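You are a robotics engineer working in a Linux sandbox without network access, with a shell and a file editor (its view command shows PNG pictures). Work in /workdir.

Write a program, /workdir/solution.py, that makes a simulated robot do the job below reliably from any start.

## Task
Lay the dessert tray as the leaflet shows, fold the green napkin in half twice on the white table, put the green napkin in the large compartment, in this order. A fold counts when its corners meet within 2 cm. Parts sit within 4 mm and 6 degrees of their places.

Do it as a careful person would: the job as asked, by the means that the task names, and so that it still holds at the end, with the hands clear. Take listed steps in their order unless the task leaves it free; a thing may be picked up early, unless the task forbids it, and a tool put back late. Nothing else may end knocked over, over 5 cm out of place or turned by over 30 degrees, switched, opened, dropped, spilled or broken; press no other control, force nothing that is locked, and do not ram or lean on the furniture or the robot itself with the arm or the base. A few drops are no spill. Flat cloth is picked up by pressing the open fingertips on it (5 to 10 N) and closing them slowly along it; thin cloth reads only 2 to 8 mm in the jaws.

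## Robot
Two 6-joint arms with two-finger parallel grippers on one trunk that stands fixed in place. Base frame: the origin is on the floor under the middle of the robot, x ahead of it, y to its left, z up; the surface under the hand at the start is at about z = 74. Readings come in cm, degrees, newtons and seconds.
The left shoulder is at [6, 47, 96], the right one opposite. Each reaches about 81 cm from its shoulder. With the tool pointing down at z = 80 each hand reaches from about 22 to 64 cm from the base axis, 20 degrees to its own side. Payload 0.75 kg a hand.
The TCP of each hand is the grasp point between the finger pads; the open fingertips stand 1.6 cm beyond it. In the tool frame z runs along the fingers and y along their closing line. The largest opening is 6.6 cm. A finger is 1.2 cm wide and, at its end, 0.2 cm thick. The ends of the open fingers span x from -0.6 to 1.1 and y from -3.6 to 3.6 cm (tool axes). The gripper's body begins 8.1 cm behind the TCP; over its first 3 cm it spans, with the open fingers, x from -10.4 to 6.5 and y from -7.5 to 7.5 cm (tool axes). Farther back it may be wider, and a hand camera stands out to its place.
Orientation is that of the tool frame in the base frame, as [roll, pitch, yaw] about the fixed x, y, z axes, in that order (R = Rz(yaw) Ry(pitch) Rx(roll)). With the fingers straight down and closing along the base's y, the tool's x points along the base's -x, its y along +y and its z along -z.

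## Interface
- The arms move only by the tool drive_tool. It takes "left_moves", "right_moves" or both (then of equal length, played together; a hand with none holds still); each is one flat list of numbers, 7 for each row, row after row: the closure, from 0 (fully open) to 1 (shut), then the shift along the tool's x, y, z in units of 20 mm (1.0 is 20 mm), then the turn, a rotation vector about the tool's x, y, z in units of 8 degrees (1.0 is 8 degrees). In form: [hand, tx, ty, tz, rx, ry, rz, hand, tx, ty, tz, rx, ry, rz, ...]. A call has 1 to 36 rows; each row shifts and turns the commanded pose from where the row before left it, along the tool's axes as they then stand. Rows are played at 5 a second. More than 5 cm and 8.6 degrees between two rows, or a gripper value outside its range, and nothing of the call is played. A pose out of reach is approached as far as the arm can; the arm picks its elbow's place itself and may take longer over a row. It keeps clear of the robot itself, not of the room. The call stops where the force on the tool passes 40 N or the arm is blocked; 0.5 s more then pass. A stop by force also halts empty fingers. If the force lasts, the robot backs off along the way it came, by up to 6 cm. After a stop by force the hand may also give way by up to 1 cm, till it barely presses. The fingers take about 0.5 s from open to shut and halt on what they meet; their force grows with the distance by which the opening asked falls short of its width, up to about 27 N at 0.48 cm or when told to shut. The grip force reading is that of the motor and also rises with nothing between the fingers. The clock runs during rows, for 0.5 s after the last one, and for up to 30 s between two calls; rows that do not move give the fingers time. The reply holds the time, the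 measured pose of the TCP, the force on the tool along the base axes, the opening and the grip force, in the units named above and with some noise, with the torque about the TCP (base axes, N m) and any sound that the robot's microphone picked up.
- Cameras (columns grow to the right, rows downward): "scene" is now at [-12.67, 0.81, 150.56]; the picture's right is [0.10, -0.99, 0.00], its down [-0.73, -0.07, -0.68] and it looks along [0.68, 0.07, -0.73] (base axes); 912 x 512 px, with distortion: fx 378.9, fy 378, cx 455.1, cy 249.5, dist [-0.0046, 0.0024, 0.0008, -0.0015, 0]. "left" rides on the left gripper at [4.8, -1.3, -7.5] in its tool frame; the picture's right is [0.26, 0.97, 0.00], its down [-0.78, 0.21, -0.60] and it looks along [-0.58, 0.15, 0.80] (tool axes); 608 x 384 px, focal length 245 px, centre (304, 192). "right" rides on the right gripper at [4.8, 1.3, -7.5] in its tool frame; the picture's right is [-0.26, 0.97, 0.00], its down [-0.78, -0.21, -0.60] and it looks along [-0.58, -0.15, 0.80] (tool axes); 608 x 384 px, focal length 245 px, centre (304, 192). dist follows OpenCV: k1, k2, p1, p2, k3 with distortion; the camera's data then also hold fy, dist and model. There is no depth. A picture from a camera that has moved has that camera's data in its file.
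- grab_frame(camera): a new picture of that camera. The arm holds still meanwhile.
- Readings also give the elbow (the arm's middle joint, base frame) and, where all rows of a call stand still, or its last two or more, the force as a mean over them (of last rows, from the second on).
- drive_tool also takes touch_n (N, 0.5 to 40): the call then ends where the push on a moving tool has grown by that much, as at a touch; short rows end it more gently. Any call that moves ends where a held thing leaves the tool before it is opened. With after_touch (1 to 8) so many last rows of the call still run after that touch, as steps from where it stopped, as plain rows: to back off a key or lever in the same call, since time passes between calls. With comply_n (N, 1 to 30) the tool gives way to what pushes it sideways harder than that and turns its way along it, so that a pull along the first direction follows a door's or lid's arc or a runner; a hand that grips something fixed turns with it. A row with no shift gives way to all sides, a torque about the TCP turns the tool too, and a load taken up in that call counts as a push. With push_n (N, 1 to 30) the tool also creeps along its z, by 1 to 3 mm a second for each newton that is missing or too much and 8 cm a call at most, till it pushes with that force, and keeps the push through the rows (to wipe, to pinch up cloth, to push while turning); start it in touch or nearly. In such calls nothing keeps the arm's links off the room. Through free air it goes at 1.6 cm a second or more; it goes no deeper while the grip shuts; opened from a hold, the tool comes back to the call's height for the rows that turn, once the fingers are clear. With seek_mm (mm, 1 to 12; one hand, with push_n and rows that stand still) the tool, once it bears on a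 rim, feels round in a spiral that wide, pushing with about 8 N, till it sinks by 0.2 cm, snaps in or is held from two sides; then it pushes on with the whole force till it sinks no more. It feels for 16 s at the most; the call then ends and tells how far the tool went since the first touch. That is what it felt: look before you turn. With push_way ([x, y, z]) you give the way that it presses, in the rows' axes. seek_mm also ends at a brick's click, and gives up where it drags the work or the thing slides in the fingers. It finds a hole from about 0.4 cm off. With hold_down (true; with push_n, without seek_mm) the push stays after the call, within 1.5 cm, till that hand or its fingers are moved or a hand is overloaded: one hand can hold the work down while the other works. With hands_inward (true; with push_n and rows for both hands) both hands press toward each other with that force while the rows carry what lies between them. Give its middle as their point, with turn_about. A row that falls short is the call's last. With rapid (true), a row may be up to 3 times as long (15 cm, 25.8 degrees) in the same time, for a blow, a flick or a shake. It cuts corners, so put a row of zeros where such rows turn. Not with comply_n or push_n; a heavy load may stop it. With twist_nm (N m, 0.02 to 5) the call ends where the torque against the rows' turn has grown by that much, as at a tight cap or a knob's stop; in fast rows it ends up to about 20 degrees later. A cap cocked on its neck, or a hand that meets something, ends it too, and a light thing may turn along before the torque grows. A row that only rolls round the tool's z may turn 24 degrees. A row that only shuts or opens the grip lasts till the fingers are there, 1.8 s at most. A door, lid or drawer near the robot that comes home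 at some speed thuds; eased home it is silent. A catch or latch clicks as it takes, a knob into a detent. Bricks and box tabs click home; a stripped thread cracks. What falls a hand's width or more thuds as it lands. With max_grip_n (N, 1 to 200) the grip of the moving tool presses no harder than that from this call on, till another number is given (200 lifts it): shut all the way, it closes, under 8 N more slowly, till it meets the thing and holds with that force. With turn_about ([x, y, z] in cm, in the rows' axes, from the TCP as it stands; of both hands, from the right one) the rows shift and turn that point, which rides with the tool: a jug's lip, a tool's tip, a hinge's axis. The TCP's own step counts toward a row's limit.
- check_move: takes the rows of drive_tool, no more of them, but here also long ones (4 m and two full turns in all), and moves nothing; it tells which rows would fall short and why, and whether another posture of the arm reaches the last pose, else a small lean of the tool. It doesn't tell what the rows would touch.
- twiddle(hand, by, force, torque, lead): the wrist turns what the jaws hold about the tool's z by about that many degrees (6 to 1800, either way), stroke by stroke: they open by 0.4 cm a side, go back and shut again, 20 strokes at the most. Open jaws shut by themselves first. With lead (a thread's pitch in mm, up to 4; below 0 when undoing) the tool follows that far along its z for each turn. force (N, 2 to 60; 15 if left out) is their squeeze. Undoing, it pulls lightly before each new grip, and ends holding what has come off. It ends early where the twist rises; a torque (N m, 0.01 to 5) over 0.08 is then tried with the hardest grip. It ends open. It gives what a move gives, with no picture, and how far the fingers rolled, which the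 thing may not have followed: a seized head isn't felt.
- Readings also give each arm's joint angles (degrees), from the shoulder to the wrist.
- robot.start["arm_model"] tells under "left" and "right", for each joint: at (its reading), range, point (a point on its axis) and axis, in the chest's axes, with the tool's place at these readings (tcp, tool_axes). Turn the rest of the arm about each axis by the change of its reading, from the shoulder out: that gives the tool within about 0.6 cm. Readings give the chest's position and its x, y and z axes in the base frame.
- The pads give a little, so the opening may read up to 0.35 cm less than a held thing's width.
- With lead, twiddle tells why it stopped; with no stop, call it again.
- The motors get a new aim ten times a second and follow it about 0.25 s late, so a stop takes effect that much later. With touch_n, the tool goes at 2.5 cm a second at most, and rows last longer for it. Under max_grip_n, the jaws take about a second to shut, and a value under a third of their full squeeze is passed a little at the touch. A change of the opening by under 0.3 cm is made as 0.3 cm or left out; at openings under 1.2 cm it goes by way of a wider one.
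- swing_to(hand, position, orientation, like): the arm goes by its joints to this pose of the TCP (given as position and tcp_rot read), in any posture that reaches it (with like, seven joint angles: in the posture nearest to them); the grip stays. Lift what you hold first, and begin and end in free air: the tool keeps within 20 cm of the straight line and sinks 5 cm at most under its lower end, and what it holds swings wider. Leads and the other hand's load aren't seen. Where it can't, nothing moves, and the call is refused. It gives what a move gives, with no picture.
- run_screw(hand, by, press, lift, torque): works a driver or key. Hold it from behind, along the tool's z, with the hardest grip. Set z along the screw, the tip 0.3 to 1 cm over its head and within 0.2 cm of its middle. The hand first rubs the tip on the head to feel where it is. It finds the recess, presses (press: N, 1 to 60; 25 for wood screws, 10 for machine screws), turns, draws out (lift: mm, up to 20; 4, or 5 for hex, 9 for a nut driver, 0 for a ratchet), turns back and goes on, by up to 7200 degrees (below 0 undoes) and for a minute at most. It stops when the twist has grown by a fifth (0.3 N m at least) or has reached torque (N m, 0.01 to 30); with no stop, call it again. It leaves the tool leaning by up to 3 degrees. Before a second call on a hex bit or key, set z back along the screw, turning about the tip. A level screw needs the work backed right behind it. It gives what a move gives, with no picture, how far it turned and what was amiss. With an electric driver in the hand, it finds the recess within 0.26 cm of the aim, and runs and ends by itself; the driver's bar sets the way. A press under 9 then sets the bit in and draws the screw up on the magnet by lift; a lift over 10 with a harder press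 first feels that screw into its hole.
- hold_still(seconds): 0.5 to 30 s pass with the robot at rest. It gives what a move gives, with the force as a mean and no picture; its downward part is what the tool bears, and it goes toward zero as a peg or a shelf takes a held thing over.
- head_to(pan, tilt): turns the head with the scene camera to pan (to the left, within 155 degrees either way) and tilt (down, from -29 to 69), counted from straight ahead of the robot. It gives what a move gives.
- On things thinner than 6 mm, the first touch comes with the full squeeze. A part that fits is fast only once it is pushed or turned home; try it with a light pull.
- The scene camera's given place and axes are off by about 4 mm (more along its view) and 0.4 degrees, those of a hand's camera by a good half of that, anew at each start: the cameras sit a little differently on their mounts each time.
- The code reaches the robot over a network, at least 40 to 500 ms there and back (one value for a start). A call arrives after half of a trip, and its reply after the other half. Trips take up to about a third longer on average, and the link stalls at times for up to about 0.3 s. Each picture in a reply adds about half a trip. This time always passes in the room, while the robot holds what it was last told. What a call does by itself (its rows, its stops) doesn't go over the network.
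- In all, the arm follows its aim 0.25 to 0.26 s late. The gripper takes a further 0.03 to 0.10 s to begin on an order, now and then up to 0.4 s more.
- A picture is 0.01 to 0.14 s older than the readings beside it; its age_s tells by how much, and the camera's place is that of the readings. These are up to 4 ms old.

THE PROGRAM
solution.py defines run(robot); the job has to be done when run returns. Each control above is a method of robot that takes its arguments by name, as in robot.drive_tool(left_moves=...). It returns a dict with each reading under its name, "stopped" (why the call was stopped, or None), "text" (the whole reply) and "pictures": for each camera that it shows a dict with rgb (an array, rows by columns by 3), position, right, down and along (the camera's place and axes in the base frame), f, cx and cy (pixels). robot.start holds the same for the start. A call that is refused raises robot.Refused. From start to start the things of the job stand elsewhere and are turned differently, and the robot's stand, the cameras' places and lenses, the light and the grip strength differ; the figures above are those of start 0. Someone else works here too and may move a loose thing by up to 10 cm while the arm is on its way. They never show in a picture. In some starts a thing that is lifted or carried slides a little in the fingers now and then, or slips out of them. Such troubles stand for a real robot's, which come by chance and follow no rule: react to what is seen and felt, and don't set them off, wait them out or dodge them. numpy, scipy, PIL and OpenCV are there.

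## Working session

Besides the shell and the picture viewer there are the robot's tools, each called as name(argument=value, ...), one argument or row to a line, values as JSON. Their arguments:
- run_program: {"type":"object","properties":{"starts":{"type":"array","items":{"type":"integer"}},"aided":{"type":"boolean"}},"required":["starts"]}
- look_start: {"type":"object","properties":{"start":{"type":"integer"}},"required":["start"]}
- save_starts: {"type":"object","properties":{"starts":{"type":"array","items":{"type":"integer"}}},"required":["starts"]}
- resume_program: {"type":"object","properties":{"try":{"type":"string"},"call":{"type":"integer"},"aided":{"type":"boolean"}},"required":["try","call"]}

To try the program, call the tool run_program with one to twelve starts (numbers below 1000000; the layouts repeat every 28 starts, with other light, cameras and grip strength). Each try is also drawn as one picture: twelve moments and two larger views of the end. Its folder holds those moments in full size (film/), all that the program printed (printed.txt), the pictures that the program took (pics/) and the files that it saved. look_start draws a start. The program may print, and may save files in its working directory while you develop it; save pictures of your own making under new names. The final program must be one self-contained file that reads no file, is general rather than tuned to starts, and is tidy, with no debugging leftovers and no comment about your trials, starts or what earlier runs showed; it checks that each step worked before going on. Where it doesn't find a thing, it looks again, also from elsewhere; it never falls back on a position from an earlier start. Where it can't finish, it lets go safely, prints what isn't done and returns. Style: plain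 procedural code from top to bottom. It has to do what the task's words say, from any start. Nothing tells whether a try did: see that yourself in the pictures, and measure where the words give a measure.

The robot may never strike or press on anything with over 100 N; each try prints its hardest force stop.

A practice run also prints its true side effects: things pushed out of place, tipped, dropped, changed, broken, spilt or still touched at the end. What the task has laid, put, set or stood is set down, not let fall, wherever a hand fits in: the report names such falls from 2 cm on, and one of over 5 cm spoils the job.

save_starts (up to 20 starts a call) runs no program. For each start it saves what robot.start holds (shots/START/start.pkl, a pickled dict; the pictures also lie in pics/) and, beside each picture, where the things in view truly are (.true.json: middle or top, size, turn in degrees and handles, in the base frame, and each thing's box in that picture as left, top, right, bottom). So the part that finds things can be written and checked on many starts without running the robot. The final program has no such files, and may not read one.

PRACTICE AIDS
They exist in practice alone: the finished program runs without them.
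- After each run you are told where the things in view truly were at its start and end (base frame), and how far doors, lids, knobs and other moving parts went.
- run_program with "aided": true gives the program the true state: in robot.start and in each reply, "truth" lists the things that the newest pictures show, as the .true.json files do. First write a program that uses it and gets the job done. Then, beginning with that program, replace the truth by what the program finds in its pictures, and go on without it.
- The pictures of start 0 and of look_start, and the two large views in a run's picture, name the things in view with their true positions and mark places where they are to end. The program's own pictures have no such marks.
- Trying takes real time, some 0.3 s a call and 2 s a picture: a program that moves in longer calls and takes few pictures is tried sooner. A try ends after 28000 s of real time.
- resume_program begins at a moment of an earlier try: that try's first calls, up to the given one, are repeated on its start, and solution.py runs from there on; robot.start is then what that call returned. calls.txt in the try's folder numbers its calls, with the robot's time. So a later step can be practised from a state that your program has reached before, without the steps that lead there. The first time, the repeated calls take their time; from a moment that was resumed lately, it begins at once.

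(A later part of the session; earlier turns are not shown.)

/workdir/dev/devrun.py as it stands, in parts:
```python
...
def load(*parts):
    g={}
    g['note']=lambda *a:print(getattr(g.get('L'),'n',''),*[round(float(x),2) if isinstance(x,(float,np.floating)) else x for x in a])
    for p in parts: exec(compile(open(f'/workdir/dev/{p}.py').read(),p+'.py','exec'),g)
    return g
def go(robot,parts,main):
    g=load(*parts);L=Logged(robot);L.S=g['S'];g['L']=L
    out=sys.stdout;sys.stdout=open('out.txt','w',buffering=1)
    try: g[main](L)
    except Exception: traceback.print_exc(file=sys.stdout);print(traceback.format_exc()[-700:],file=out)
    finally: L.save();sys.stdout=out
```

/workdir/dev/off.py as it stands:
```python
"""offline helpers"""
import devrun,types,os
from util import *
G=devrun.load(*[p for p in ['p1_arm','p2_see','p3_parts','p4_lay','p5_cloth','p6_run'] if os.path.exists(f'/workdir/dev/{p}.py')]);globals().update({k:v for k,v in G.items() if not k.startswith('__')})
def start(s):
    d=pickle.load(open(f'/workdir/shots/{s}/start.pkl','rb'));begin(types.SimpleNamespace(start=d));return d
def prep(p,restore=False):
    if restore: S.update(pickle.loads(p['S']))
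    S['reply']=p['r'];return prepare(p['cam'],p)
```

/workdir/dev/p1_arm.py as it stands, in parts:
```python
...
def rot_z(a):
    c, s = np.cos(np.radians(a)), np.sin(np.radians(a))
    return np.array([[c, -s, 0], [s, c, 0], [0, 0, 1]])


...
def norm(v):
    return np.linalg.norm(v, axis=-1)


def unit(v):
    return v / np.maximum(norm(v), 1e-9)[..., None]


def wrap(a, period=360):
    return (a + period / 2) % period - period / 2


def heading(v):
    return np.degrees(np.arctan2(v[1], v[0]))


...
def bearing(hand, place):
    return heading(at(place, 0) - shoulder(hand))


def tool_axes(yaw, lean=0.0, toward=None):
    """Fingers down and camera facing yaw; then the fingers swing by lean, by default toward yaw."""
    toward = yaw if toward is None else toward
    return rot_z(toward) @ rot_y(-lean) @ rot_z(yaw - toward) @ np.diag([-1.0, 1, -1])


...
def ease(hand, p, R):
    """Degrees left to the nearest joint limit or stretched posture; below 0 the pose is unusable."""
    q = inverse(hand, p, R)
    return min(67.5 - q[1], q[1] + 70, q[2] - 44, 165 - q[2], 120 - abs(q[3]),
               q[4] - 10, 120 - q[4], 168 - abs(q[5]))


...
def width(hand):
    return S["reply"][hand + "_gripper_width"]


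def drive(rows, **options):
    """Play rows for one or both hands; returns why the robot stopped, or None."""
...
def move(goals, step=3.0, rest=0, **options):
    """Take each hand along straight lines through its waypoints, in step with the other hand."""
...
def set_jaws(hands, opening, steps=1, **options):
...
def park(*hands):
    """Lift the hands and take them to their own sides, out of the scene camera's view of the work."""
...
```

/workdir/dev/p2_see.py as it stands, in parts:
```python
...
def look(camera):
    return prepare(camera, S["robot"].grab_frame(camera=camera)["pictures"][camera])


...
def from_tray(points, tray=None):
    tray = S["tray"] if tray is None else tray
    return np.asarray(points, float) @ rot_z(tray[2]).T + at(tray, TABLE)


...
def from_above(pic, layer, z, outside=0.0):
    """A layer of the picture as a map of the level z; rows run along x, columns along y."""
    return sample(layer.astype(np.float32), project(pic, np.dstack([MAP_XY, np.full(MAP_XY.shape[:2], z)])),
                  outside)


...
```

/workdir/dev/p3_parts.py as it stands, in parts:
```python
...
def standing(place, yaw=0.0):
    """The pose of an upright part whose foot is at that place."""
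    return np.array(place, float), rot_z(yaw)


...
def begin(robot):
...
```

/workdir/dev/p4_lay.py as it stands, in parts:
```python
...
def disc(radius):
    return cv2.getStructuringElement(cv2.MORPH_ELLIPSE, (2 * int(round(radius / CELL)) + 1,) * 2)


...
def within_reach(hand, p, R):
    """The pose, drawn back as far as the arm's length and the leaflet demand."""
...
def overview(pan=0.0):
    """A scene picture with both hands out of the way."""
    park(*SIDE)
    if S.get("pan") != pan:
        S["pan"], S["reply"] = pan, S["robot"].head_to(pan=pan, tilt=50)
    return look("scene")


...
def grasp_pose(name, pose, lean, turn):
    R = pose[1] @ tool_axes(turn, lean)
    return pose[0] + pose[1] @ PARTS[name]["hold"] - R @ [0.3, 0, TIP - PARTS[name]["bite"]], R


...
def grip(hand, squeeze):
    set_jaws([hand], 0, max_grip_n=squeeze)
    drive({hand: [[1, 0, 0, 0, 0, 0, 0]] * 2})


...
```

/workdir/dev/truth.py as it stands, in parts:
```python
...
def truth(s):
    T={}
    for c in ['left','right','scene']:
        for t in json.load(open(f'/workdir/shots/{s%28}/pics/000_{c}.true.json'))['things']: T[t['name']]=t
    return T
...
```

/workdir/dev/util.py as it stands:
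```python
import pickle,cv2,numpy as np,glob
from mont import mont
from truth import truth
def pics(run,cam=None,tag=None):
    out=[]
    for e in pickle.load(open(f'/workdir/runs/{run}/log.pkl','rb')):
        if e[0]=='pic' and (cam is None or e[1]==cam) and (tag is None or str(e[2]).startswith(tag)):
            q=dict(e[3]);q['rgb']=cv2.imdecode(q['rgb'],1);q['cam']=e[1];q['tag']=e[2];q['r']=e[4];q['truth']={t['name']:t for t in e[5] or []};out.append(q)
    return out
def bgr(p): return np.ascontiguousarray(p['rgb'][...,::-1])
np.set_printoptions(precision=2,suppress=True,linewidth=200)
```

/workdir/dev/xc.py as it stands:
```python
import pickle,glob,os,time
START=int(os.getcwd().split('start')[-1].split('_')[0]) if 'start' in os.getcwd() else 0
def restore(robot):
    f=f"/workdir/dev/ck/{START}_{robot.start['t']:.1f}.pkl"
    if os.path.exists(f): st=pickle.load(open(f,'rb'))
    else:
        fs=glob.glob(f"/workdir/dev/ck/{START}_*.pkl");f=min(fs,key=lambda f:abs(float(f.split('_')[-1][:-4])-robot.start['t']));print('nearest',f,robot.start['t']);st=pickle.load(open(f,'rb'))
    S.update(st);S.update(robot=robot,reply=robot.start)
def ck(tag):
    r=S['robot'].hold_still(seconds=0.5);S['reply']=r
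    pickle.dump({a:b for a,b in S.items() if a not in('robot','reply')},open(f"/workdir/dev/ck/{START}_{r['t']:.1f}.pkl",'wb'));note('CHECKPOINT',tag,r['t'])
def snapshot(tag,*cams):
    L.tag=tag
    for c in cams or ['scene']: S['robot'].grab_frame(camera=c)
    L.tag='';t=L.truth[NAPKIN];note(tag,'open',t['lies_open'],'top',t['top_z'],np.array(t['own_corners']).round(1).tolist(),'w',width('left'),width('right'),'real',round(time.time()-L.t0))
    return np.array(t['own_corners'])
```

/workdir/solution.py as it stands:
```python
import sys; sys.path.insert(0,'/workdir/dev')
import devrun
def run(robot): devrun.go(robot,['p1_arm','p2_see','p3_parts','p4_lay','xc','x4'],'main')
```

View /workdir/dev/a.png

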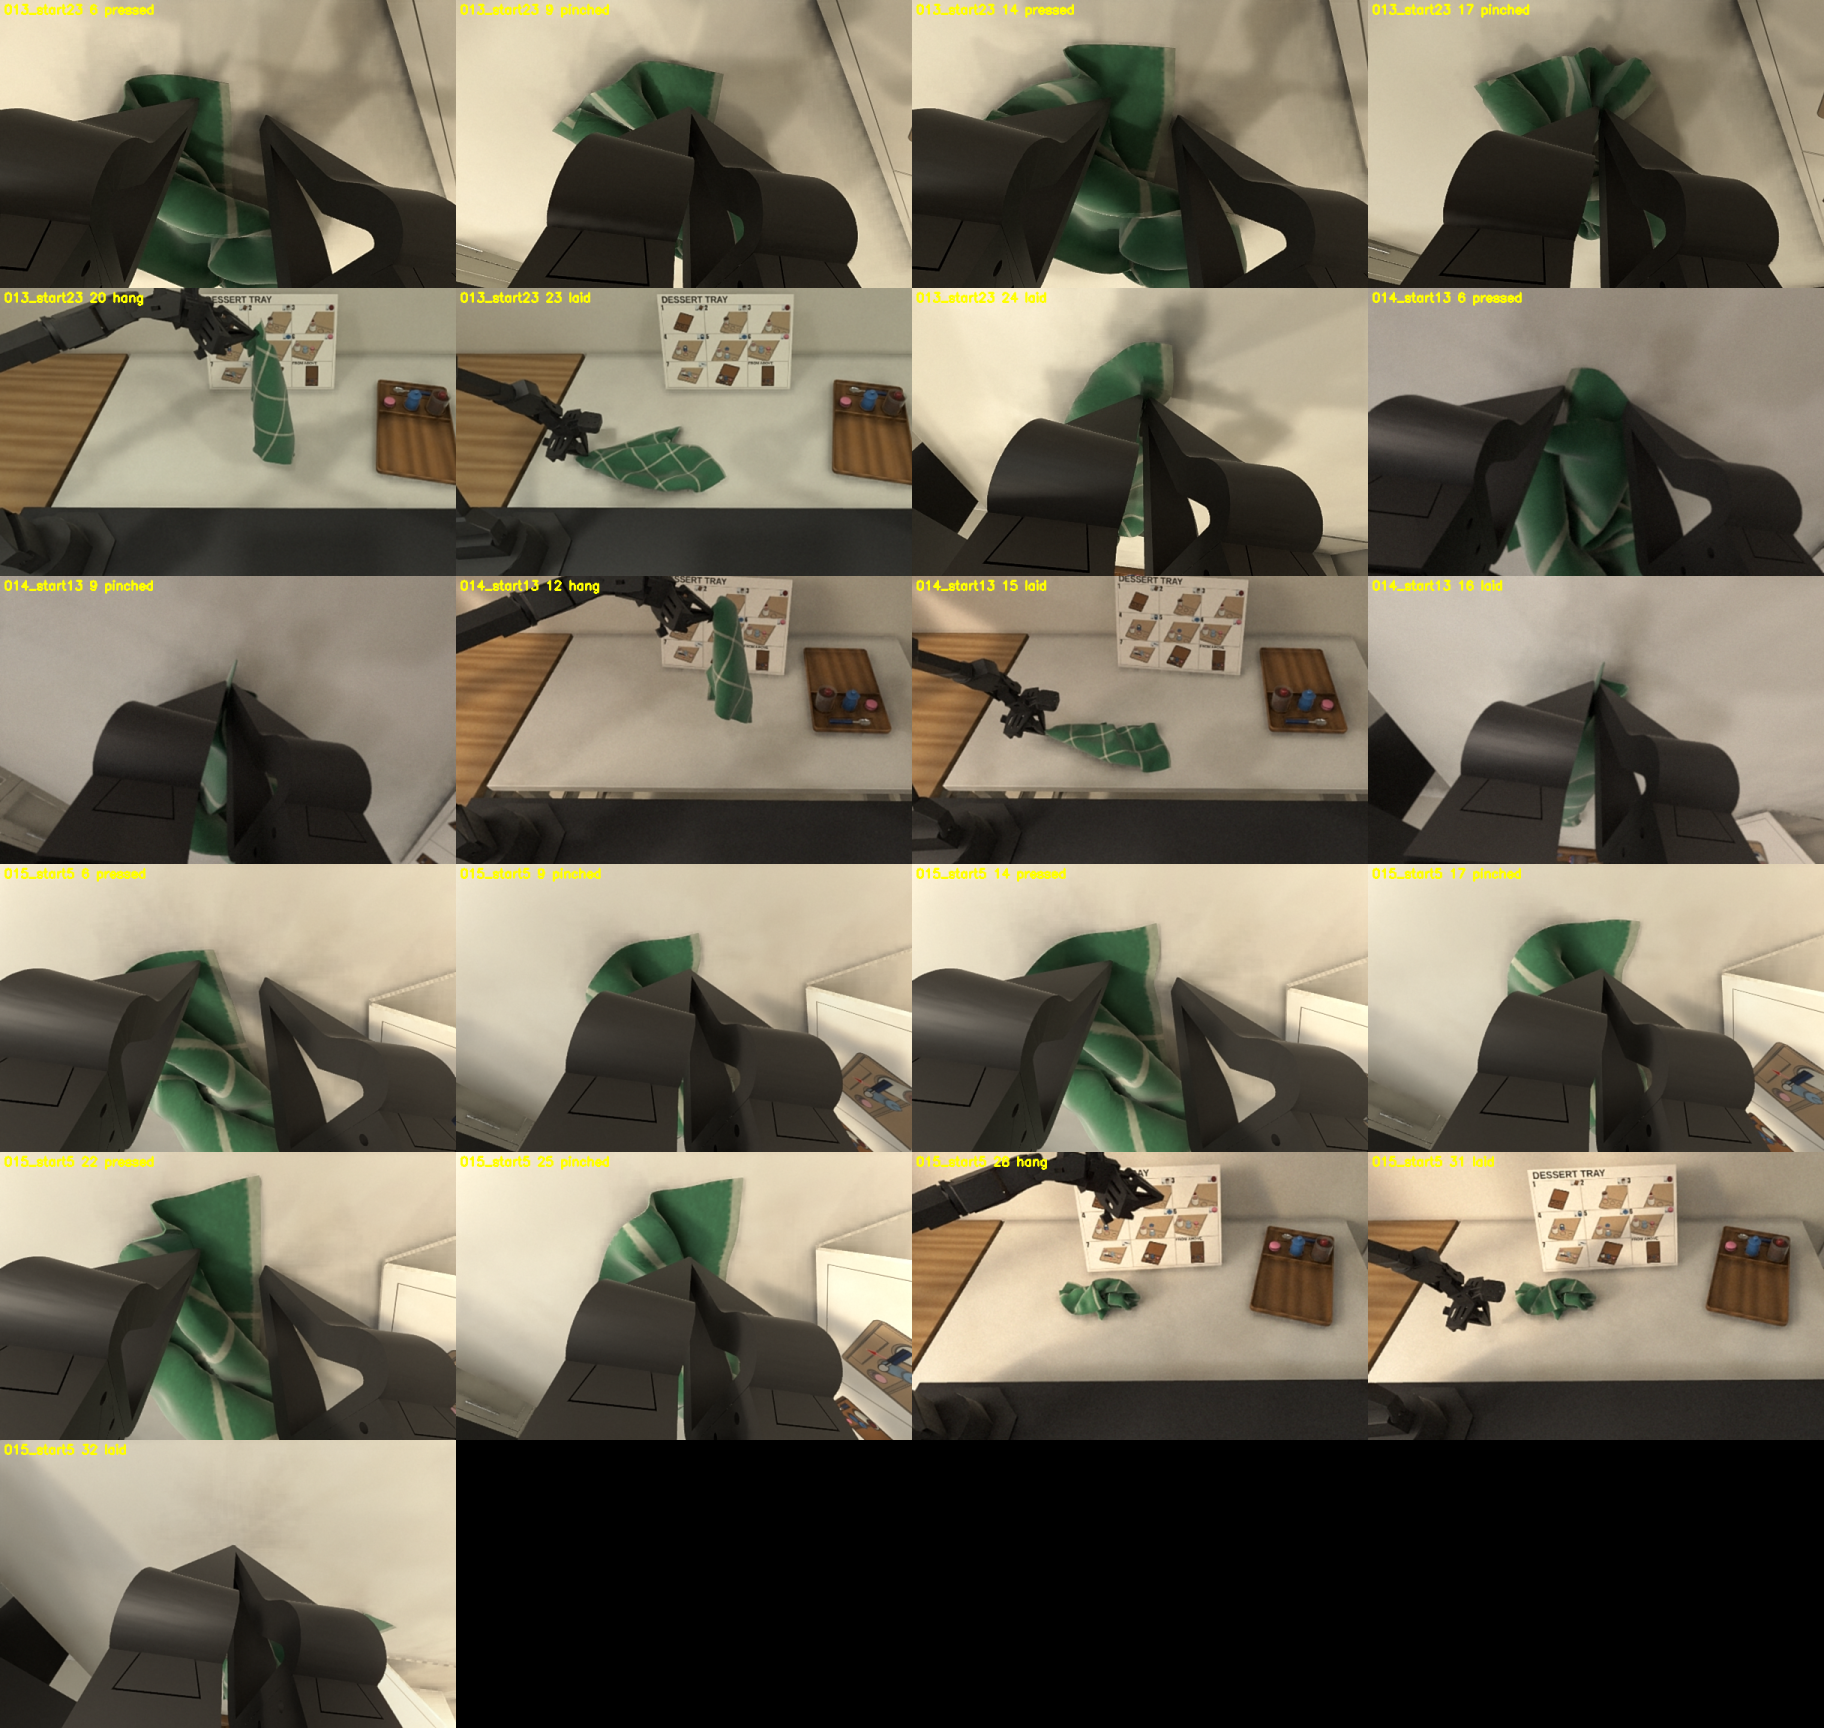

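```bash
cd /workdir/dev; mkdir -p cal; python - <<'E'
from off import *
done={}
for d in sorted(glob.glob('/workdir/runs/0*'),reverse=True):
    run=d.split('/')[-1];s=int(run.split('start')[1])
    if s in done or not 7<=int(run[:3])<=12: continue
    for e in pickle.load(open(d+'/log.pkl','rb')):
        if e[0]=='pic' and 'S' in e[3]:
            st=pickle.loads(e[3]['S'])
            if 'edge' in st and 'leaflet' in st and len(st['error']['left'])==19:
                pickle.dump({k:st[k] for k in('error','edge','leaflet','tray','white')},open(f'cal/{s}.pkl','wb'));done[s]=run;break
print(sorted(done))
for s in range(28):
    T=truth(s);print(s,s in done,[int(T[n]['centre'][1]) for n in PARTS if n in T and T[n]['centre'][1]>-13])
E
rm -rf ../runs/00[3-7]_*/film ../runs/*/pics; du -sh ../runs
```

```text
[0, 2, 3, 4, 5, 7, 10, 11, 12, 13, 15, 17, 19, 23, 25, 27]
0 True [8, 3, -6, -5, 1, 12]
1 False [-5, -10, 2, -2]
2 True [-8, -7, -11, -5]
3 True [0, -8, -5, -2]
4 True [3, 7, -3, 10, 9, -1]
5 True [0, -8, 4, 10, -8, 1]
6 False [8, 1, -1, -8, 0, -12]
7 True [7, 14, 8, -8, 1, 11]
8 False [5, 0, -11, -7, -7, 2]
9 False [-3, -10, 9, 0, -4, 1]
10 True [5, -9, 1, -6, 8]
11 True [-2, 12, -7, 8, 12, 12]
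12 True [-10, -11, 0, 0]
13 True [4, -3, -4, 2, -2, -12]
14 False [0, -10]
15 True [13, 6, 18, -5, 6, 1]
16 False [-9, -3, 1, 1]
17 True [-3, 9, 0, 17, 14, 1]
18 False [3, 15, -5, -4, 11, 3]
19 True [4, -7, 1, 4, -8]
20 False [9, -12, 18, -3, -5, 6]
21 False [-4, 2]
22 False [-7, -2, -6]
23 True [-9, -10, -3]
24 False [3, 0, -1, -5, -5, 8]
25 True [-9, -10, 12, 7, 1]
26 False [-7, -4]
27 True [-10, -1, 0, 5]
1.7G	../runs
```

```bash
cd /workdir/dev; cat >> xc.py <<'E'
def quick_start(robot):
    begin(robot);S.update(pickle.load(open(f'/workdir/dev/cal/{START}.pkl','rb')))
    overview();T=L.truth;S['tray']=np.r_[T[TRAY]['centre'][:2],T[TRAY]['yaw']]
    for k,n in enumerate([GLASS,JUG,LID,CHERRY,MACARON,SPOON]):
        t=T[n];part=PARTS[n]
        if t['centre'][1]<-14: continue
        pose=standing(at(t['centre'],TABLE),t['yaw']);o=[]
        for hand in SIDE:
            for lean in(0,20,40,55,-20,-40):
                for turn in ((0,180) if n==SPOON else range(0,360,20)):
                    p,R=grasp_pose(n,pose,lean,turn);e=ease(hand,p,R);o.append((abs(lean)/20+4*np.exp(-e/10)+1000*(e<0),hand,p,R))
        c,hand,p,R=min(o,key=lambda c:c[0])
        park(*[h for h in SIDE if h!=hand])
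        g=from_tray([(-7,0.5,-7,7.4,7.4,0)[k],(-8.5,-8.5,-15,-15,-8.5,-15)[k],0.8]) if hand=='right' else np.array([62-5*k,82,74.3])
        g=g+(p[2]-TABLE)*UP;Q=rot_z(bearing(hand,g)-bearing(hand,p))@R
        S['closure'][hand]=0.0
        move({hand:[(at(tcp(hand)[0],max(88,tcp(hand)[0][2])),tcp(hand)[1])]+[within_reach(hand,at(q,max(88,q[2])),Z) for q,Z in way(hand,p-7*R[:,2],R)]+[(p,R)]},step=4.5)
        grip(hand,20)
        move({hand:[within_reach(hand,at(p,88),R),within_reach(hand,at(g,88),Q),within_reach(hand,g,Q)]},step=4.5)
        set_jaws([hand],OPENING)
    set_jaws(list(SIDE),OPENING,max_grip_n=200)
    note('cleared',S['reply']['t'],time.time()-L.t0)
E
cat > p5_cloth.py <<'E'
# ---------------------------------------------------------------- seeing the napkin

def cloth_map(pic, z=TABLE + 0.2):
    """The cells of the table that the napkin covers in this picture."""
    green = from_above(pic, pic["green"] * (pic["fingers"] == 0), z) > 0.12
    labels, count = ndimage.label(cv2.morphologyEx(np.uint8(green), cv2.MORPH_CLOSE, disc(0.75)))
    return ndimage.binary_fill_holes(labels == 1 + np.bincount(labels.ravel(), minlength=2)[1:].argmax())


def outline(cloth):
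    """Points round the cloth, a cell apart."""
    rings = cv2.findContours(np.uint8(cloth), cv2.RETR_EXTERNAL, cv2.CHAIN_APPROX_NONE)[0]
    ring = MAP_ORIGIN + CELL * max(rings, key=len)[:, 0, ::-1]
    ring = ndimage.gaussian_filter1d(ring, 1.2, axis=0, mode="wrap")
    length = np.cumsum(norm(ring - np.roll(ring, 1, 0)))
    return np.stack([np.interp(np.arange(0, length[-1], CELL), length, c, period=length[-1]) for c in ring.T], 1)


def cross(a, b):
    return a[..., 0] * b[..., 1] - a[..., 1] * b[..., 0]


def corners_of(ring):
    """The outline's corners: place, way inward, and how far each is from being sharp and square."""
    soft = ndimage.uniform_filter1d(ring, 5, axis=0, mode="wrap")
    a, b = np.roll(soft, 5, 0), np.roll(soft, -5, 0)
    u, v = unit(np.roll(soft, 14, 0) - a), unit(np.roll(soft, -14, 0) - b)
    angle = np.degrees(np.arctan2(cross(u, v), np.sum(u * v, 1))) * np.sign(-cross(ring, np.roll(ring, -1, 0)).sum()) % 360
    bend = norm(np.roll(ring, 10, 0) + np.roll(ring, -10, 0) - 2 * ring) * (angle < 150)
    found = []
    for k in np.flatnonzero((bend == ndimage.maximum_filter1d(bend, 17, mode="wrap")) & (bend > 1.5)):
        place = a[k] + u[k] * np.clip(cross(b[k] - a[k], v[k]) / cross(u[k], v[k]), -2, 0)
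        found.append({"place": place, "inward": unit(u[k] + v[k]), "angle": angle[k], "index": k,
                      "blunt": norm(ring - place).min()})
    return found
E
cat > x4.py <<'E'
def best_pose(hand,spot,yaws,leans=(0,15,-15,30,-30,40,50,60)):
    o=[]
    for k,yaw in enumerate(yaws):
        for lean in leans:
            R=tool_axes(yaw,lean);p=spot-R@[0.4,0,TIP];e=ease(hand,p,R)
            o.append((0.3*k+(lean/25)**2+4*np.exp(-e/10)+1000*(e<0),yaw,lean,p,R))
    c=min(o,key=lambda c:c[0]);note('pose',hand,np.array(c[:3]));return c
def pinch(hand,spot,yaws,opening=3.6,force=6,corner=None):
    c,yaw,lean,p,R=best_pose(hand,at(spot,TABLE+0.25),yaws)
    p0,R0=tcp(hand)
    S['closure'][hand]=0.0
    move({hand:[within_reach(hand,at(q,max(q[2],84)),Q) for q,Q in [(p0,R0)]+way(hand,p-8*R[:,2],R)]},rest=1,step=4)
    L.tag='above';pic=look(hand);L.tag=''
    if corner is not None:
        cs=corners_of(outline(cloth_map(pic)));c=min(cs,key=lambda c:norm(c['place']-corner));note('refined',c['place']-corner,c['angle'],c['blunt'],wrap(heading(c['inward'])-yaw))
        if norm(c['place']-corner)<1.5: p=p+at(c['place']-corner,0)
    S['closure'][hand]=1-opening/OPENING
    move({hand:[(p+0.4*UP,R)]},step=1.5,rest=1)
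    drive({hand:[[S['closure'][hand],0,0,0,0,0,0]]*4},push_n=force)
    z=tcp(hand)[0]-p
    snapshot('pressed',hand)
    set_jaws([hand],0,8,push_n=force)
    move({hand:[(tcp(hand)[0]+3*UP,R)]},step=1.0,rest=1)
    note('pinched',z,width(hand))
    snapshot('pinched',hand)
    return width(hand)>0.03
def about(d): return [heading(d)+a for a in (0,15,-15,180)]
def trail():
    e=S['edge'];R=tool_axes(-60,60)
    move({'left':[(at(tcp('left')[0],92)-[2,0,0],tcp('left')[1])]});
    move({'left':way('left',np.array([e+15,4,118.]),R)},rest=4,step=4)
    snapshot('hang')
    move({'left':[(np.array([e+15,0,114.]),R),(np.array([e+15,17,97.]),tool_axes(-70,45)),(np.array([e+15,36,78.]),tool_axes(-90,20)),(np.array([e+15,39,76.5]),tool_axes(-90,10))]},step=2.5,rest=2)
    L.tag='trail';return look('scene')
def let_go(*hands):
    set_jaws(hands,4,3)
    move({h:[(tcp(h)[0]+5*UP-2*tcp(h)[1][:,2],tcp(h)[1])] for h in hands},step=1.5)
def main(robot):
    quick_start(robot);e=S['edge']
    for k in range(3):
        ring=outline(cloth_map(overview()));cen=ring.mean(0);tip=ring[np.argmax((ring-cen)@unit(np.array([-.6,1])))];d=unit(cen-tip)
        if pinch('left',tip+(3+k)*d,about(d),4.5): break
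    ring=outline(cloth_map(trail()))
    c=max(corners_of(ring),key=lambda c:norm(c['place']-tcp('left')[0][:2]));note('trailing',c)
    if START%2:
        k=c['index'];ends=[(ring[(k+s*32)%len(ring)],ring[(k+s*16)%len(ring)]) for s in(-1,1)]
        q,m=min(ends,key=lambda e:norm((e[0]+c['place'])/2-e[1]));u=unit(q-c['place']);n=np.array([-u[1],u[0]]);n*=np.sign(n@c['inward'])
        let_go('left')
        for k in range(3):
            if pinch('left',c['place']+7*u+(1.5+k)*n,about(n)): break
        ring=outline(cloth_map(trail()))
        c=max(corners_of(ring),key=lambda c:norm(c['place']-tcp('left')[0][:2]));note('trailing',c)
    for k in range(3):
        if pinch('right',c['place']+(2.8+0.7*k)*c['inward'],about(c['inward']),corner=c['place']): break
    tip=lambda h:tcp(h)[0]+TIP*tcp(h)[1][:,2]
    span=norm(tip('left')-tip('right'));note('span',span)
    def both(x,z,span,lean,yaw):
        out={}
        for h in SIDE:
            R=tool_axes(-yaw*SIDE[h],lean);out[h]=(np.array([x,-4+span*(h=='left'),z])-TIP*R[:,2],R)
        return out
    def go(*ps,**k): return move({h:[p[h] for p in ps] for h in SIDE},**k)
    go(both(e+15,90,span-3,25,70),both(e+15,108,span-2,45,60),rest=3)
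    snapshot('slack')
    for k in range(6):
        go(both(e+15,108,span-1+k,45,60),rest=3)
        note('stretch',k-1,norm(tip('left')-tip('right'))-span,np.array(S['reply']['left_force']),np.array(S['reply']['right_force']),width('left'),width('right'))
        if k in(1,3,5): snapshot('taut')
    go(both(e+26,106,span+1,55,50),both(e+26,98,span+1,55,50),both(e+6,78,span+1,25,75),both(e+4,75.2,span,20,80),step=2,rest=1)
    let_go(*SIDE);park(*SIDE);snapshot('laid')
E
python - <<'E'
from off import *
for run in ('013_start23','014_start13'):
    p=pics(run,'scene','laid')[0];q=prep(p,True)
    for c in corners_of(outline(cloth_map(q))): print(c)
    print(p['truth'][NAPKIN]['own_corners'])
E
```

```text
{'place': array([26.22, 12.94]), 'inward': array([0.99, 0.1 ]), 'angle': np.float64(138.56536495327245), 'index': np.int64(1), 'blunt': np.float64(0.2583399250996878)}
{'place': array([30.74,  6.3 ]), 'inward': array([0.18, 0.98]), 'angle': np.float64(101.84155553373002), 'index': np.int64(35), 'blunt': np.float64(0.3162580007875054)}
{'place': array([48.17, 20.69]), 'inward': array([-0.72,  0.7 ]), 'angle': np.float64(49.766970999028366), 'index': np.int64(140), 'blunt': np.float64(0.9702575126868485)}
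{'place': array([37.24, 49.54]), 'inward': array([-0.14, -0.99]), 'angle': np.float64(61.16205045426971), 'index': np.int64(259), 'blunt': np.float64(0.7947098690187752)}
[[48.3, 20.8, 74.8], [30.9, 6.3, 74.4], [39.7, 24.9, 74.1], [37.3, 48.9, 74.8]]
{'place': array([30.34,  9.54]), 'inward': array([0.55, 0.84]), 'angle': np.float64(97.97911797861559), 'index': np.int64(20), 'blunt': np.float64(0.38329141408970907)}
{'place': array([45.83, 15.39]), 'inward': array([-0.92,  0.4 ]), 'angle': np.float64(84.65515914366067), 'index': np.int64(84), 'blunt': np.float64(0.7058930087671669)}
{'place': array([41.91, 47.23]), 'inward': array([-0.06, -1.  ]), 'angle': np.float64(55.917580837228186), 'index': np.int64(216), 'blunt': np.float64(0.5766249540663779)}
{'place': array([28.88, 15.37]), 'inward': array([ 0.98, -0.19]), 'angle': np.float64(135.75413584815587), 'index': np.int64(354), 'blunt': np.float64(0.11582664828583082)}
[[44.0, 20.4, 74.1], [31.1, 8.9, 74.1], [45.1, 32.3, 74.1], [40.7, 46.7, 75.0]]
```

run_program(
  starts=[2,3,10,12,19,23,27,4],
  aided=true,
)

```text
start 2: the program ran to its end; ended at 61 s after 25 calls; force stops 0; side effects: none; picture: runs/016_start2/film.png
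truly, at the start (base frame, cm): dessert tray middle [37.9, -40.8, 75.0], turned 178.0 degrees; mousse glass middle [41.1, -8.3, 77.2], turned -163.0 degrees; cherry middle [44.8, -17.5, 75.0], turned 114.0 degrees; cream jug middle [29.1, -7.7, 76.5], turned 22.0 degrees; jug lid middle [52.5, -11.1, 75.3], turned 150.0 degrees; macaron middle [50.7, -5.0, 75.0], turned -176.0 degrees; small spoon middle [33.5, -17.0, 74.5], turned 0.0 degrees; green napkin middle [50.8, 21.2, 76.4], its own corners [[54.9, 17.9, 74.1], [48.7, 10.7, 74.3], [46.3, 18.0, 78.9], [59.0, 32.8, 74.1]], 22% lying open; white table top [52.5, 0.0, 74.0], turned -90.0 degrees; large compartment top [37.7, -48.0, 74.5], turned 178.0 degrees; dessert tray leaflet middle [74.2, 2.2, 87.3], turned -87.0 degrees
truly, at the end (base frame, cm): dessert tray middle [38.5, -42.4, 75.0], turned 177.0 degrees; mousse glass middle [45.8, -34.4, 77.8], turned 171.0 degrees; cherry middle [44.8, -17.5, 75.0], turned 114.0 degrees; cream jug middle [38.4, -33.8, 77.1], turned -16.0 degrees; jug lid middle [45.6, -27.4, 76.2], turned 138.0 degrees; macaron middle [30.8, -31.8, 76.0], turned 173.0 degrees; small spoon middle [33.5, -17.0, 74.5], turned 0.0 degrees; green napkin middle [50.8, 21.2, 76.4], its own corners [[54.9, 17.9, 74.1], [48.7, 10.7, 74.3], [46.3, 18.0, 78.9], [59.0, 32.8, 74.1]], 22% lying open; white table top [52.5, 0.0, 74.0], turned -90.0 degrees
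Traceback (most recent call last):
  File "/workdir/dev/devrun.py", line 33, in go
    try: g[main](L)
         ~~~~~~~^^^
  File "x4.py", line 41, in main
    ring=outline(cloth_map(overview()));cen=ring.mean(0);tip=ring[np.argmax((ring-cen)@unit(np.array([-.6,1])))];d=unit(cen-tip)
         ^^^^^^^
NameError: name 'outline' is not defined

start 3: the program ran to its end; ended at 91 s after 32 calls; force stops 1, the hardest at 40 N; side effects: dt tray is still touched; dt glass is still touched; picture: runs/016_start3/film.png
truly, at the start (base frame, cm): dessert tray middle [44.5, -46.2, 75.0], turned -172.0 degrees; mousse glass middle [37.2, -13.5, 77.2], turned -76.0 degrees; cherry middle [57.5, 0.5, 75.0], turned -68.0 degrees; cream jug middle [52.5, -15.9, 76.5], turned -86.0 degrees; jug lid middle [45.6, -8.8, 75.3], turned -26.0 degrees; macaron middle [54.4, -5.7, 75.0], turned -67.0 degrees; small spoon middle [35.8, -2.4, 74.5], turned 69.0 degrees; green napkin middle [51.3, 13.0, 76.2], its own corners [[56.7, 10.4, 74.1], [50.6, 3.6, 74.6], [45.9, 7.7, 76.0], [56.3, 22.3, 74.1]], 21% lying open; white table top [57.5, -5.0, 74.0], turned -90.0 degrees; large compartment top [45.5, -53.4, 74.5], turned -172.0 degrees
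truly, at the end (base frame, cm): dessert tray middle [44.4, -46.0, 75.0], turned -172.0 degrees; mousse glass middle [50.3, -36.7, 77.9], turned -100.0 degrees; cherry middle [48.0, 81.9, 75.0], turned 14.0 degrees; cream jug middle [52.5, -15.9, 76.5], turned -86.0 degrees; jug lid middle [49.9, -30.5, 76.2], turned -51.0 degrees; macaron middle [35.7, -38.8, 75.6], turned -93.0 degrees; small spoon middle [44.9, -30.4, 76.0], turned 36.0 degrees; green napkin middle [51.3, 13.0, 76.2], its own corners [[56.7, 10.4, 74.1], [50.6, 3.6, 74.6], [45.9, 7.7, 76.0], [56.3, 22.3, 74.1]], 21% lying open; white table top [57.5, -5.0, 74.0], turned -90.0 degrees; large compartment top [45.5, -53.2, 74.5], turned -172.0 degrees; dessert tray leaflet middle [76.5, -10.0, 87.3], turned -87.0 degrees
Traceback (most recent call last):
  File "/workdir/dev/devrun.py", line 33, in go
    try: g[main](L)
         ~~~~~~~^^^
  File "x4.py", line 41, in main
    ring=outline(cloth_map(overview()));cen=ring.mean(0);tip=ring[np.argmax((ring-cen)@unit(np.array([-.6,1])))];d=unit(cen-tip)
         ^^^^^^^
NameError: name 'outline' is not defined

start 10: the program ran to its end; ended at 100 s after 33 calls; force stops 0; side effects: none; picture: runs/016_start10/film.png
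truly, at the start (base frame, cm): dessert tray middle [57.2, -34.3, 75.0], turned -89.0 degrees; mousse glass middle [56.5, 5.0, 77.2], turned 41.0 degrees; cherry middle [50.6, -16.0, 75.0], turned -168.0 degrees; cream jug middle [48.7, -9.0, 76.5], turned -104.0 degrees; jug lid middle [44.6, 1.2, 75.3], turned -7.0 degrees; macaron middle [63.4, -6.7, 75.0], turned 66.0 degrees; small spoon middle [38.6, 8.5, 74.5], turned -178.0 degrees; green napkin middle [52.2, 31.4, 76.4], its own corners [[56.9, 28.7, 74.1], [53.4, 22.1, 75.4], [47.7, 31.3, 74.1], [56.6, 42.6, 74.1]], 20% lying open; white table top [57.5, 10.0, 74.0], turned -90.0 degrees; large compartment top [64.4, -34.2, 74.5], turned -89.0 degrees
truly, at the end (base frame, cm): dessert tray middle [57.1, -34.8, 75.0], turned -88.0 degrees; mousse glass middle [62.6, 82.4, 77.2], turned 115.0 degrees; cherry middle [50.6, -16.0, 75.0], turned -168.0 degrees; cream jug middle [48.6, -35.4, 77.1], turned -126.0 degrees; jug lid middle [51.8, 82.0, 75.3], turned 80.0 degrees; macaron middle [48.7, -42.8, 75.6], turned 21.0 degrees; small spoon middle [37.6, 80.1, 74.5], turned -81.0 degrees; green napkin middle [52.2, 31.4, 76.4], its own corners [[56.9, 28.7, 74.1], [53.4, 22.1, 75.4], [47.7, 31.3, 74.1], [56.6, 42.6, 74.1]], 20% lying open; white table top [57.5, 10.0, 74.0], turned -90.0 degrees; large compartment top [64.4, -34.6, 74.5], turned -88.0 degrees
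Traceback (most recent call last):
  File "/workdir/dev/devrun.py", line 33, in go
    try: g[main](L)
         ~~~~~~~^^^
  File "x4.py", line 41, in main
    ring=outline(cloth_map(overview()));cen=ring.mean(0);tip=ring[np.argmax((ring-cen)@unit(np.array([-.6,1])))];d=unit(cen-tip)
         ^^^^^^^
NameError: name 'outline' is not defined

start 12: the program ran to its end; ended at 76 s after 26 calls; force stops 0; side effects: none; picture: runs/016_start12/film.png
truly, at the start (base frame, cm): dessert tray middle [48.6, -44.9, 75.0], turned 87.0 degrees; mousse glass middle [56.5, -23.8, 77.2], turned 156.0 degrees; cherry middle [41.3, -18.8, 75.0], turned 5.0 degrees; cream jug middle [45.4, -10.5, 76.5], turned -75.0 degrees; jug lid middle [54.6, -11.4, 75.3], turned 97.0 degrees; macaron middle [44.6, 0.7, 75.0], turned 97.0 degrees; small spoon middle [30.1, -0.8, 74.5], turned 48.0 degrees; green napkin middle [47.4, 19.9, 76.3], its own corners [[51.2, 16.8, 74.1], [44.4, 11.3, 74.3], [41.4, 16.1, 74.1], [56.3, 30.2, 74.1]], 22% lying open; white table top [52.5, 0.0, 74.0], turned -90.0 degrees; large compartment top [41.4, -44.5, 74.5], turned 87.0 degrees; dessert tray leaflet middle [75.0, 1.5, 87.3], turned -90.0 degrees
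truly, at the end (base frame, cm): dessert tray middle [48.6, -44.9, 75.0], turned 87.0 degrees; mousse glass middle [56.5, -23.8, 77.2], turned 156.0 degrees; cherry middle [41.3, -18.8, 75.0], turned 5.0 degrees; cream jug middle [57.0, -44.8, 77.1], turned -117.0 degrees; jug lid middle [62.9, -53.9, 76.1], turned 55.0 degrees; macaron middle [42.4, 82.0, 75.0], turned -169.0 degrees; small spoon middle [64.9, -46.9, 76.1], turned -14.0 degrees; green napkin middle [47.4, 19.9, 76.3], its own corners [[51.2, 16.8, 74.1], [44.4, 11.3, 74.3], [41.4, 16.1, 74.1], [56.3, 30.2, 74.1]], 22% lying open; white table top [52.5, 0.0, 74.0], turned -90.0 degrees; large compartment top [41.4, -44.5, 74.5], turned 87.0 degrees
Traceback (most recent call last):
  File "/workdir/dev/devrun.py", line 33, in go
    try: g[main](L)
         ~~~~~~~^^^
  File "x4.py", line 41, in main
    ring=outline(cloth_map(overview()));cen=ring.mean(0);tip=ring[np.argmax((ring-cen)@unit(np.array([-.6,1])))];d=unit(cen-tip)
         ^^^^^^^
NameError: name 'outline' is not defined

start 19: the program ran to its end; ended at 90 s after 33 calls; force stops 0; side effects: none; picture: runs/016_start19/film.png
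truly, at the start (base frame, cm): dessert tray middle [41.5, -35.6, 75.0], turned -178.0 degrees; mousse glass middle [53.6, 4.3, 77.2], turned 6.0 degrees; cherry middle [68.1, -14.9, 75.0], turned 120.0 degrees; cream jug middle [50.0, -7.3, 76.5], turned 169.0 degrees; jug lid middle [38.6, 1.8, 75.3], turned 149.0 degrees; macaron middle [45.0, 4.1, 75.0], turned -95.0 degrees; small spoon middle [33.4, -8.3, 74.5], turned -49.0 degrees; green napkin middle [44.3, 26.5, 76.3], its own corners [[51.0, 24.0, 74.1], [47.3, 16.7, 74.7], [36.5, 23.4, 74.1], [53.4, 37.9, 74.1]], 24% lying open; large compartment top [41.8, -42.8, 74.5], turned -178.0 degrees
truly, at the end (base frame, cm): dessert tray middle [41.5, -35.6, 75.0], turned -178.0 degrees; mousse glass middle [61.1, 82.8, 77.2], turned 81.0 degrees; cherry middle [68.1, -14.9, 75.0], turned 120.0 degrees; cream jug middle [40.9, -27.1, 77.1], turned 171.0 degrees; jug lid middle [51.6, 82.3, 75.3], turned -115.0 degrees; macaron middle [41.1, 82.9, 75.0], turned 0.0 degrees; small spoon middle [43.0, -22.2, 76.2], turned -63.0 degrees; green napkin middle [44.3, 26.5, 76.3], its own corners [[51.0, 24.0, 74.1], [47.3, 16.7, 74.7], [36.5, 23.4, 74.1], [53.4, 37.9, 74.1]], 24% lying open; white table top [57.5, 5.0, 74.0], turned -90.0 degrees; large compartment top [41.8, -42.8, 74.5], turned -178.0 degrees
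Traceback (most recent call last):
  File "/workdir/dev/devrun.py", line 33, in go
    try: g[main](L)
         ~~~~~~~^^^
  File "x4.py", line 41, in main
    ring=outline(cloth_map(overview()));cen=ring.mean(0);tip=ring[np.argmax((ring-cen)@unit(np.array([-.6,1])))];d=unit(cen-tip)
         ^^^^^^^
NameError: name 'outline' is not defined

start 23: the program ran to its end; ended at 54 s after 20 calls; force stops 0; side effects: dt tray is still touched; picture: runs/016_start23/film.png
truly, at the start (base frame, cm): dessert tray middle [58.2, -38.3, 75.0], turned 80.0 degrees; mousse glass middle [36.9, -15.8, 77.2], turned 90.0 degrees; cherry middle [43.6, -9.2, 75.0], turned 107.0 degrees; cream jug middle [54.9, -18.6, 76.5], turned -154.0 degrees; jug lid middle [59.9, -10.6, 75.3], turned 75.0 degrees; macaron middle [57.0, -3.2, 75.0], turned 27.0 degrees; small spoon middle [25.1, -19.7, 74.5], turned -113.0 degrees; green napkin middle [51.0, 19.8, 76.0], its own corners [[55.7, 14.7, 74.1], [48.9, 8.7, 75.7], [44.3, 25.9, 77.4], [58.0, 29.0, 74.1]], 19% lying open; white table top [52.5, 0.0, 74.0], turned -90.0 degrees; large compartment top [51.1, -37.1, 74.5], turned 80.0 degrees; dessert tray leaflet middle [74.3, 7.5, 87.3], turned -90.0 degrees
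truly, at the end (base frame, cm): dessert tray middle [58.4, -37.7, 75.0], turned 81.0 degrees; mousse glass middle [36.9, -15.8, 77.2], turned 90.0 degrees; cherry middle [64.0, -34.9, 75.6], turned 79.0 degrees; cream jug middle [54.9, -18.6, 76.5], turned -154.0 degrees; macaron middle [68.7, -31.1, 75.8], turned 0.0 degrees; small spoon middle [25.1, -19.7, 74.5], turned -113.0 degrees; green napkin middle [51.0, 19.8, 76.0], its own corners [[55.7, 14.7, 74.1], [48.9, 8.7, 75.7], [44.3, 25.9, 77.4], [58.0, 29.0, 74.1]], 19% lying open; white table top [52.5, 0.0, 74.0], turned -90.0 degrees; large compartment top [51.2, -36.6, 74.5], turned 81.0 degrees; dessert tray leaflet middle [74.3, 7.5, 87.3], turned -90.0 degrees
truly, parts that move: light switch rocker turns from -7 (shut) to 7 (open) degrees: 7 at the start, 7 to 7 on the way, 7 at the end
Traceback (most recent call last):
  File "/workdir/dev/devrun.py", line 33, in go
    try: g[main](L)
         ~~~~~~~^^^
  File "x4.py", line 41, in main
    ring=outline(cloth_map(overview()));cen=ring.mean(0);tip=ring[np.argmax((ring-cen)@unit(np.array([-.6,1])))];d=unit(cen-tip)
         ^^^^^^^
NameError: name 'outline' is not defined

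start 27: the program ran to its end; ended at 89 s after 32 calls; force stops 1, the hardest at 40 N; side effects: none; picture: runs/016_start27/film.png
truly, at the start (base frame, cm): dessert tray middle [48.1, -41.1, 75.0], turned -94.0 degrees; mousse glass middle [32.4, -10.1, 77.2], turned 9.0 degrees; cherry middle [53.5, -1.4, 75.0], turned 46.0 degrees; cream jug middle [45.7, -19.4, 76.5], turned 136.0 degrees; jug lid middle [61.3, -13.3, 75.3], turned -58.0 degrees; macaron middle [59.7, 0.7, 75.0], turned -162.0 degrees; small spoon middle [37.9, 5.8, 74.5], turned 12.0 degrees; green napkin middle [54.4, 22.0, 76.2], its own corners [[60.3, 20.1, 74.1], [53.7, 12.6, 74.4], [49.4, 17.0, 74.2], [60.0, 33.4, 74.1]], 22% lying open; white table top [57.5, 5.0, 74.0], turned -90.0 degrees; large compartment top [55.4, -41.5, 74.5], turned -94.0 degrees
truly, at the end (base frame, cm): dessert tray middle [48.1, -41.1, 75.0], turned -94.0 degrees; mousse glass middle [40.1, -33.5, 77.8], turned -28.0 degrees; cherry middle [34.6, -48.2, 75.7], turned 4.0 degrees; cream jug middle [45.7, -19.4, 76.5], turned 136.0 degrees; jug lid middle [34.2, -32.7, 76.2], turned -64.0 degrees; macaron middle [42.2, 81.9, 75.0], turned -80.0 degrees; small spoon middle [34.6, 84.9, 74.5], turned 116.0 degrees; green napkin middle [54.4, 22.0, 76.2], its own corners [[60.3, 20.1, 74.1], [53.7, 12.6, 74.4], [49.4, 17.0, 74.2], [60.0, 33.4, 74.1]], 22% lying open; white table top [57.5, 5.0, 74.0], turned -90.0 degrees; large compartment top [55.4, -41.5, 74.5], turned -94.0 degrees
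Traceback (most recent call last):
  File "/workdir/dev/devrun.py", line 33, in go
    try: g[main](L)
         ~~~~~~~^^^
  File "x4.py", line 41, in main
    ring=outline(cloth_map(overview()));cen=ring.mean(0);tip=ring[np.argmax((ring-cen)@unit(np.array([-.6,1])))];d=unit(cen-tip)
         ^^^^^^^
NameError: name 'outline' is not defined

start 4: the program ran to its end; ended at 117 s after 42 calls; force stops 0; side effects: dt tray is still touched; picture: runs/016_start4/film.png
truly, at the start (base frame, cm): dessert tray middle [52.4, -30.1, 75.0], turned 178.0 degrees; mousse glass middle [46.7, 3.4, 77.2], turned 30.0 degrees; cherry middle [56.5, 7.9, 75.0], turned -48.0 degrees; cream jug middle [63.8, -3.2, 76.5], turned -75.0 degrees; jug lid middle [65.8, 10.7, 75.3], turned -36.0 degrees; macaron middle [37.2, 9.6, 75.0], turned 84.0 degrees; small spoon middle [38.9, -1.7, 74.5], turned -95.0 degrees; green napkin middle [58.4, 29.5, 76.5], its own corners [[62.8, 28.7, 74.0], [59.6, 20.1, 74.7], [55.7, 26.5, 78.6], [56.0, 42.4, 74.1]], 18% lying open; white table top [62.5, 10.0, 74.0], turned -90.0 degrees; large compartment top [52.1, -37.4, 74.5], turned 178.0 degrees
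truly, at the end (base frame, cm): dessert tray middle [52.4, -30.1, 75.0], turned 178.0 degrees; mousse glass middle [46.9, 2.4, 77.2], turned 12.0 degrees; cherry middle [47.0, 80.9, 75.0], turned 30.0 degrees; cream jug middle [51.4, -20.7, 77.1], turned -122.0 degrees; jug lid middle [52.6, 81.3, 75.3], turned 32.0 degrees; macaron middle [43.5, 81.4, 75.0], turned 178.0 degrees; small spoon middle [51.3, -14.7, 76.0], turned -142.0 degrees; green napkin middle [58.4, 29.5, 76.5], its own corners [[62.8, 28.7, 74.0], [59.6, 20.1, 74.7], [55.7, 26.5, 78.6], [56.0, 42.4, 74.1]], 18% lying open; white table top [62.5, 10.0, 74.0], turned -90.0 degrees; large compartment top [52.1, -37.4, 74.5], turned 178.0 degrees; dessert tray leaflet middle [80.5, 8.0, 87.3], turned -88.0 degrees
Traceback (most recent call last):
  File "/workdir/dev/devrun.py", line 33, in go
    try: g[main](L)
         ~~~~~~~^^^
  File "x4.py", line 41, in main
    ring=outline(cloth_map(overview()));cen=ring.mean(0);tip=ring[np.argmax((ring-cen)@unit(np.array([-.6,1])))];d=unit(cen-tip)
         ^^^^^^^
NameError: name 'outline' is not defined
```

```bash
cd /workdir/dev; grep -h cleared ../runs/016*/out.txt; cat > use.py <<'E'
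"""use.py x4 [main]: write the dev stub and check for undefined names"""
import sys,glob,dis,builtins,types,os,devrun
parts=[os.path.basename(f)[:-3] for f in sorted(glob.glob('/workdir/dev/p[0-9]*.py'))]+['xc']+sys.argv[1].split(',')
g=devrun.load(*parts)
def walk(c):
    for i in dis.get_instructions(c):
        if i.opname in('LOAD_GLOBAL','LOAD_NAME') and i.argval not in g and not hasattr(builtins,i.argval) and i.argval!='L': print('UNDEFINED',i.argval,c.co_name)
    for k in c.co_consts:
        if isinstance(k,types.CodeType): walk(k)
for v in g.values():
    if isinstance(v,types.FunctionType) and v.__globals__ is g: walk(v.__code__)
open('/workdir/solution.py','w').write(f"import sys; sys.path.insert(0,'/workdir/dev')\nimport devrun\ndef run(robot): devrun.go(robot,{parts},'{sys.argv[2] if len(sys.argv)>2 else 'main'}')\n");print('ok',parts)
E
sed -i "s/print(traceback.format_exc()\[-700:\],file=out)/print(traceback.format_exc()[-120:],file=out)/" devrun.py
sed -i "s/if t\['centre'\]\[1\]<-14: continue/if t['centre'][1]<(-14 if k<2 else -9): continue/" xc.py; python use.py x4
```

```text
33 cleared 100.1 131.53
26 cleared 75.7 105.25
33 cleared 89.7 118.33
25 cleared 60.8 81.3
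20 cleared 54.0 73.94
32 cleared 89.3 111.64
32 cleared 91.0 127.26
42 cleared 117.3 148.67
ok ['p1_arm', 'p2_see', 'p3_parts', 'p4_lay', 'p5_cloth', 'xc', 'x4']
```

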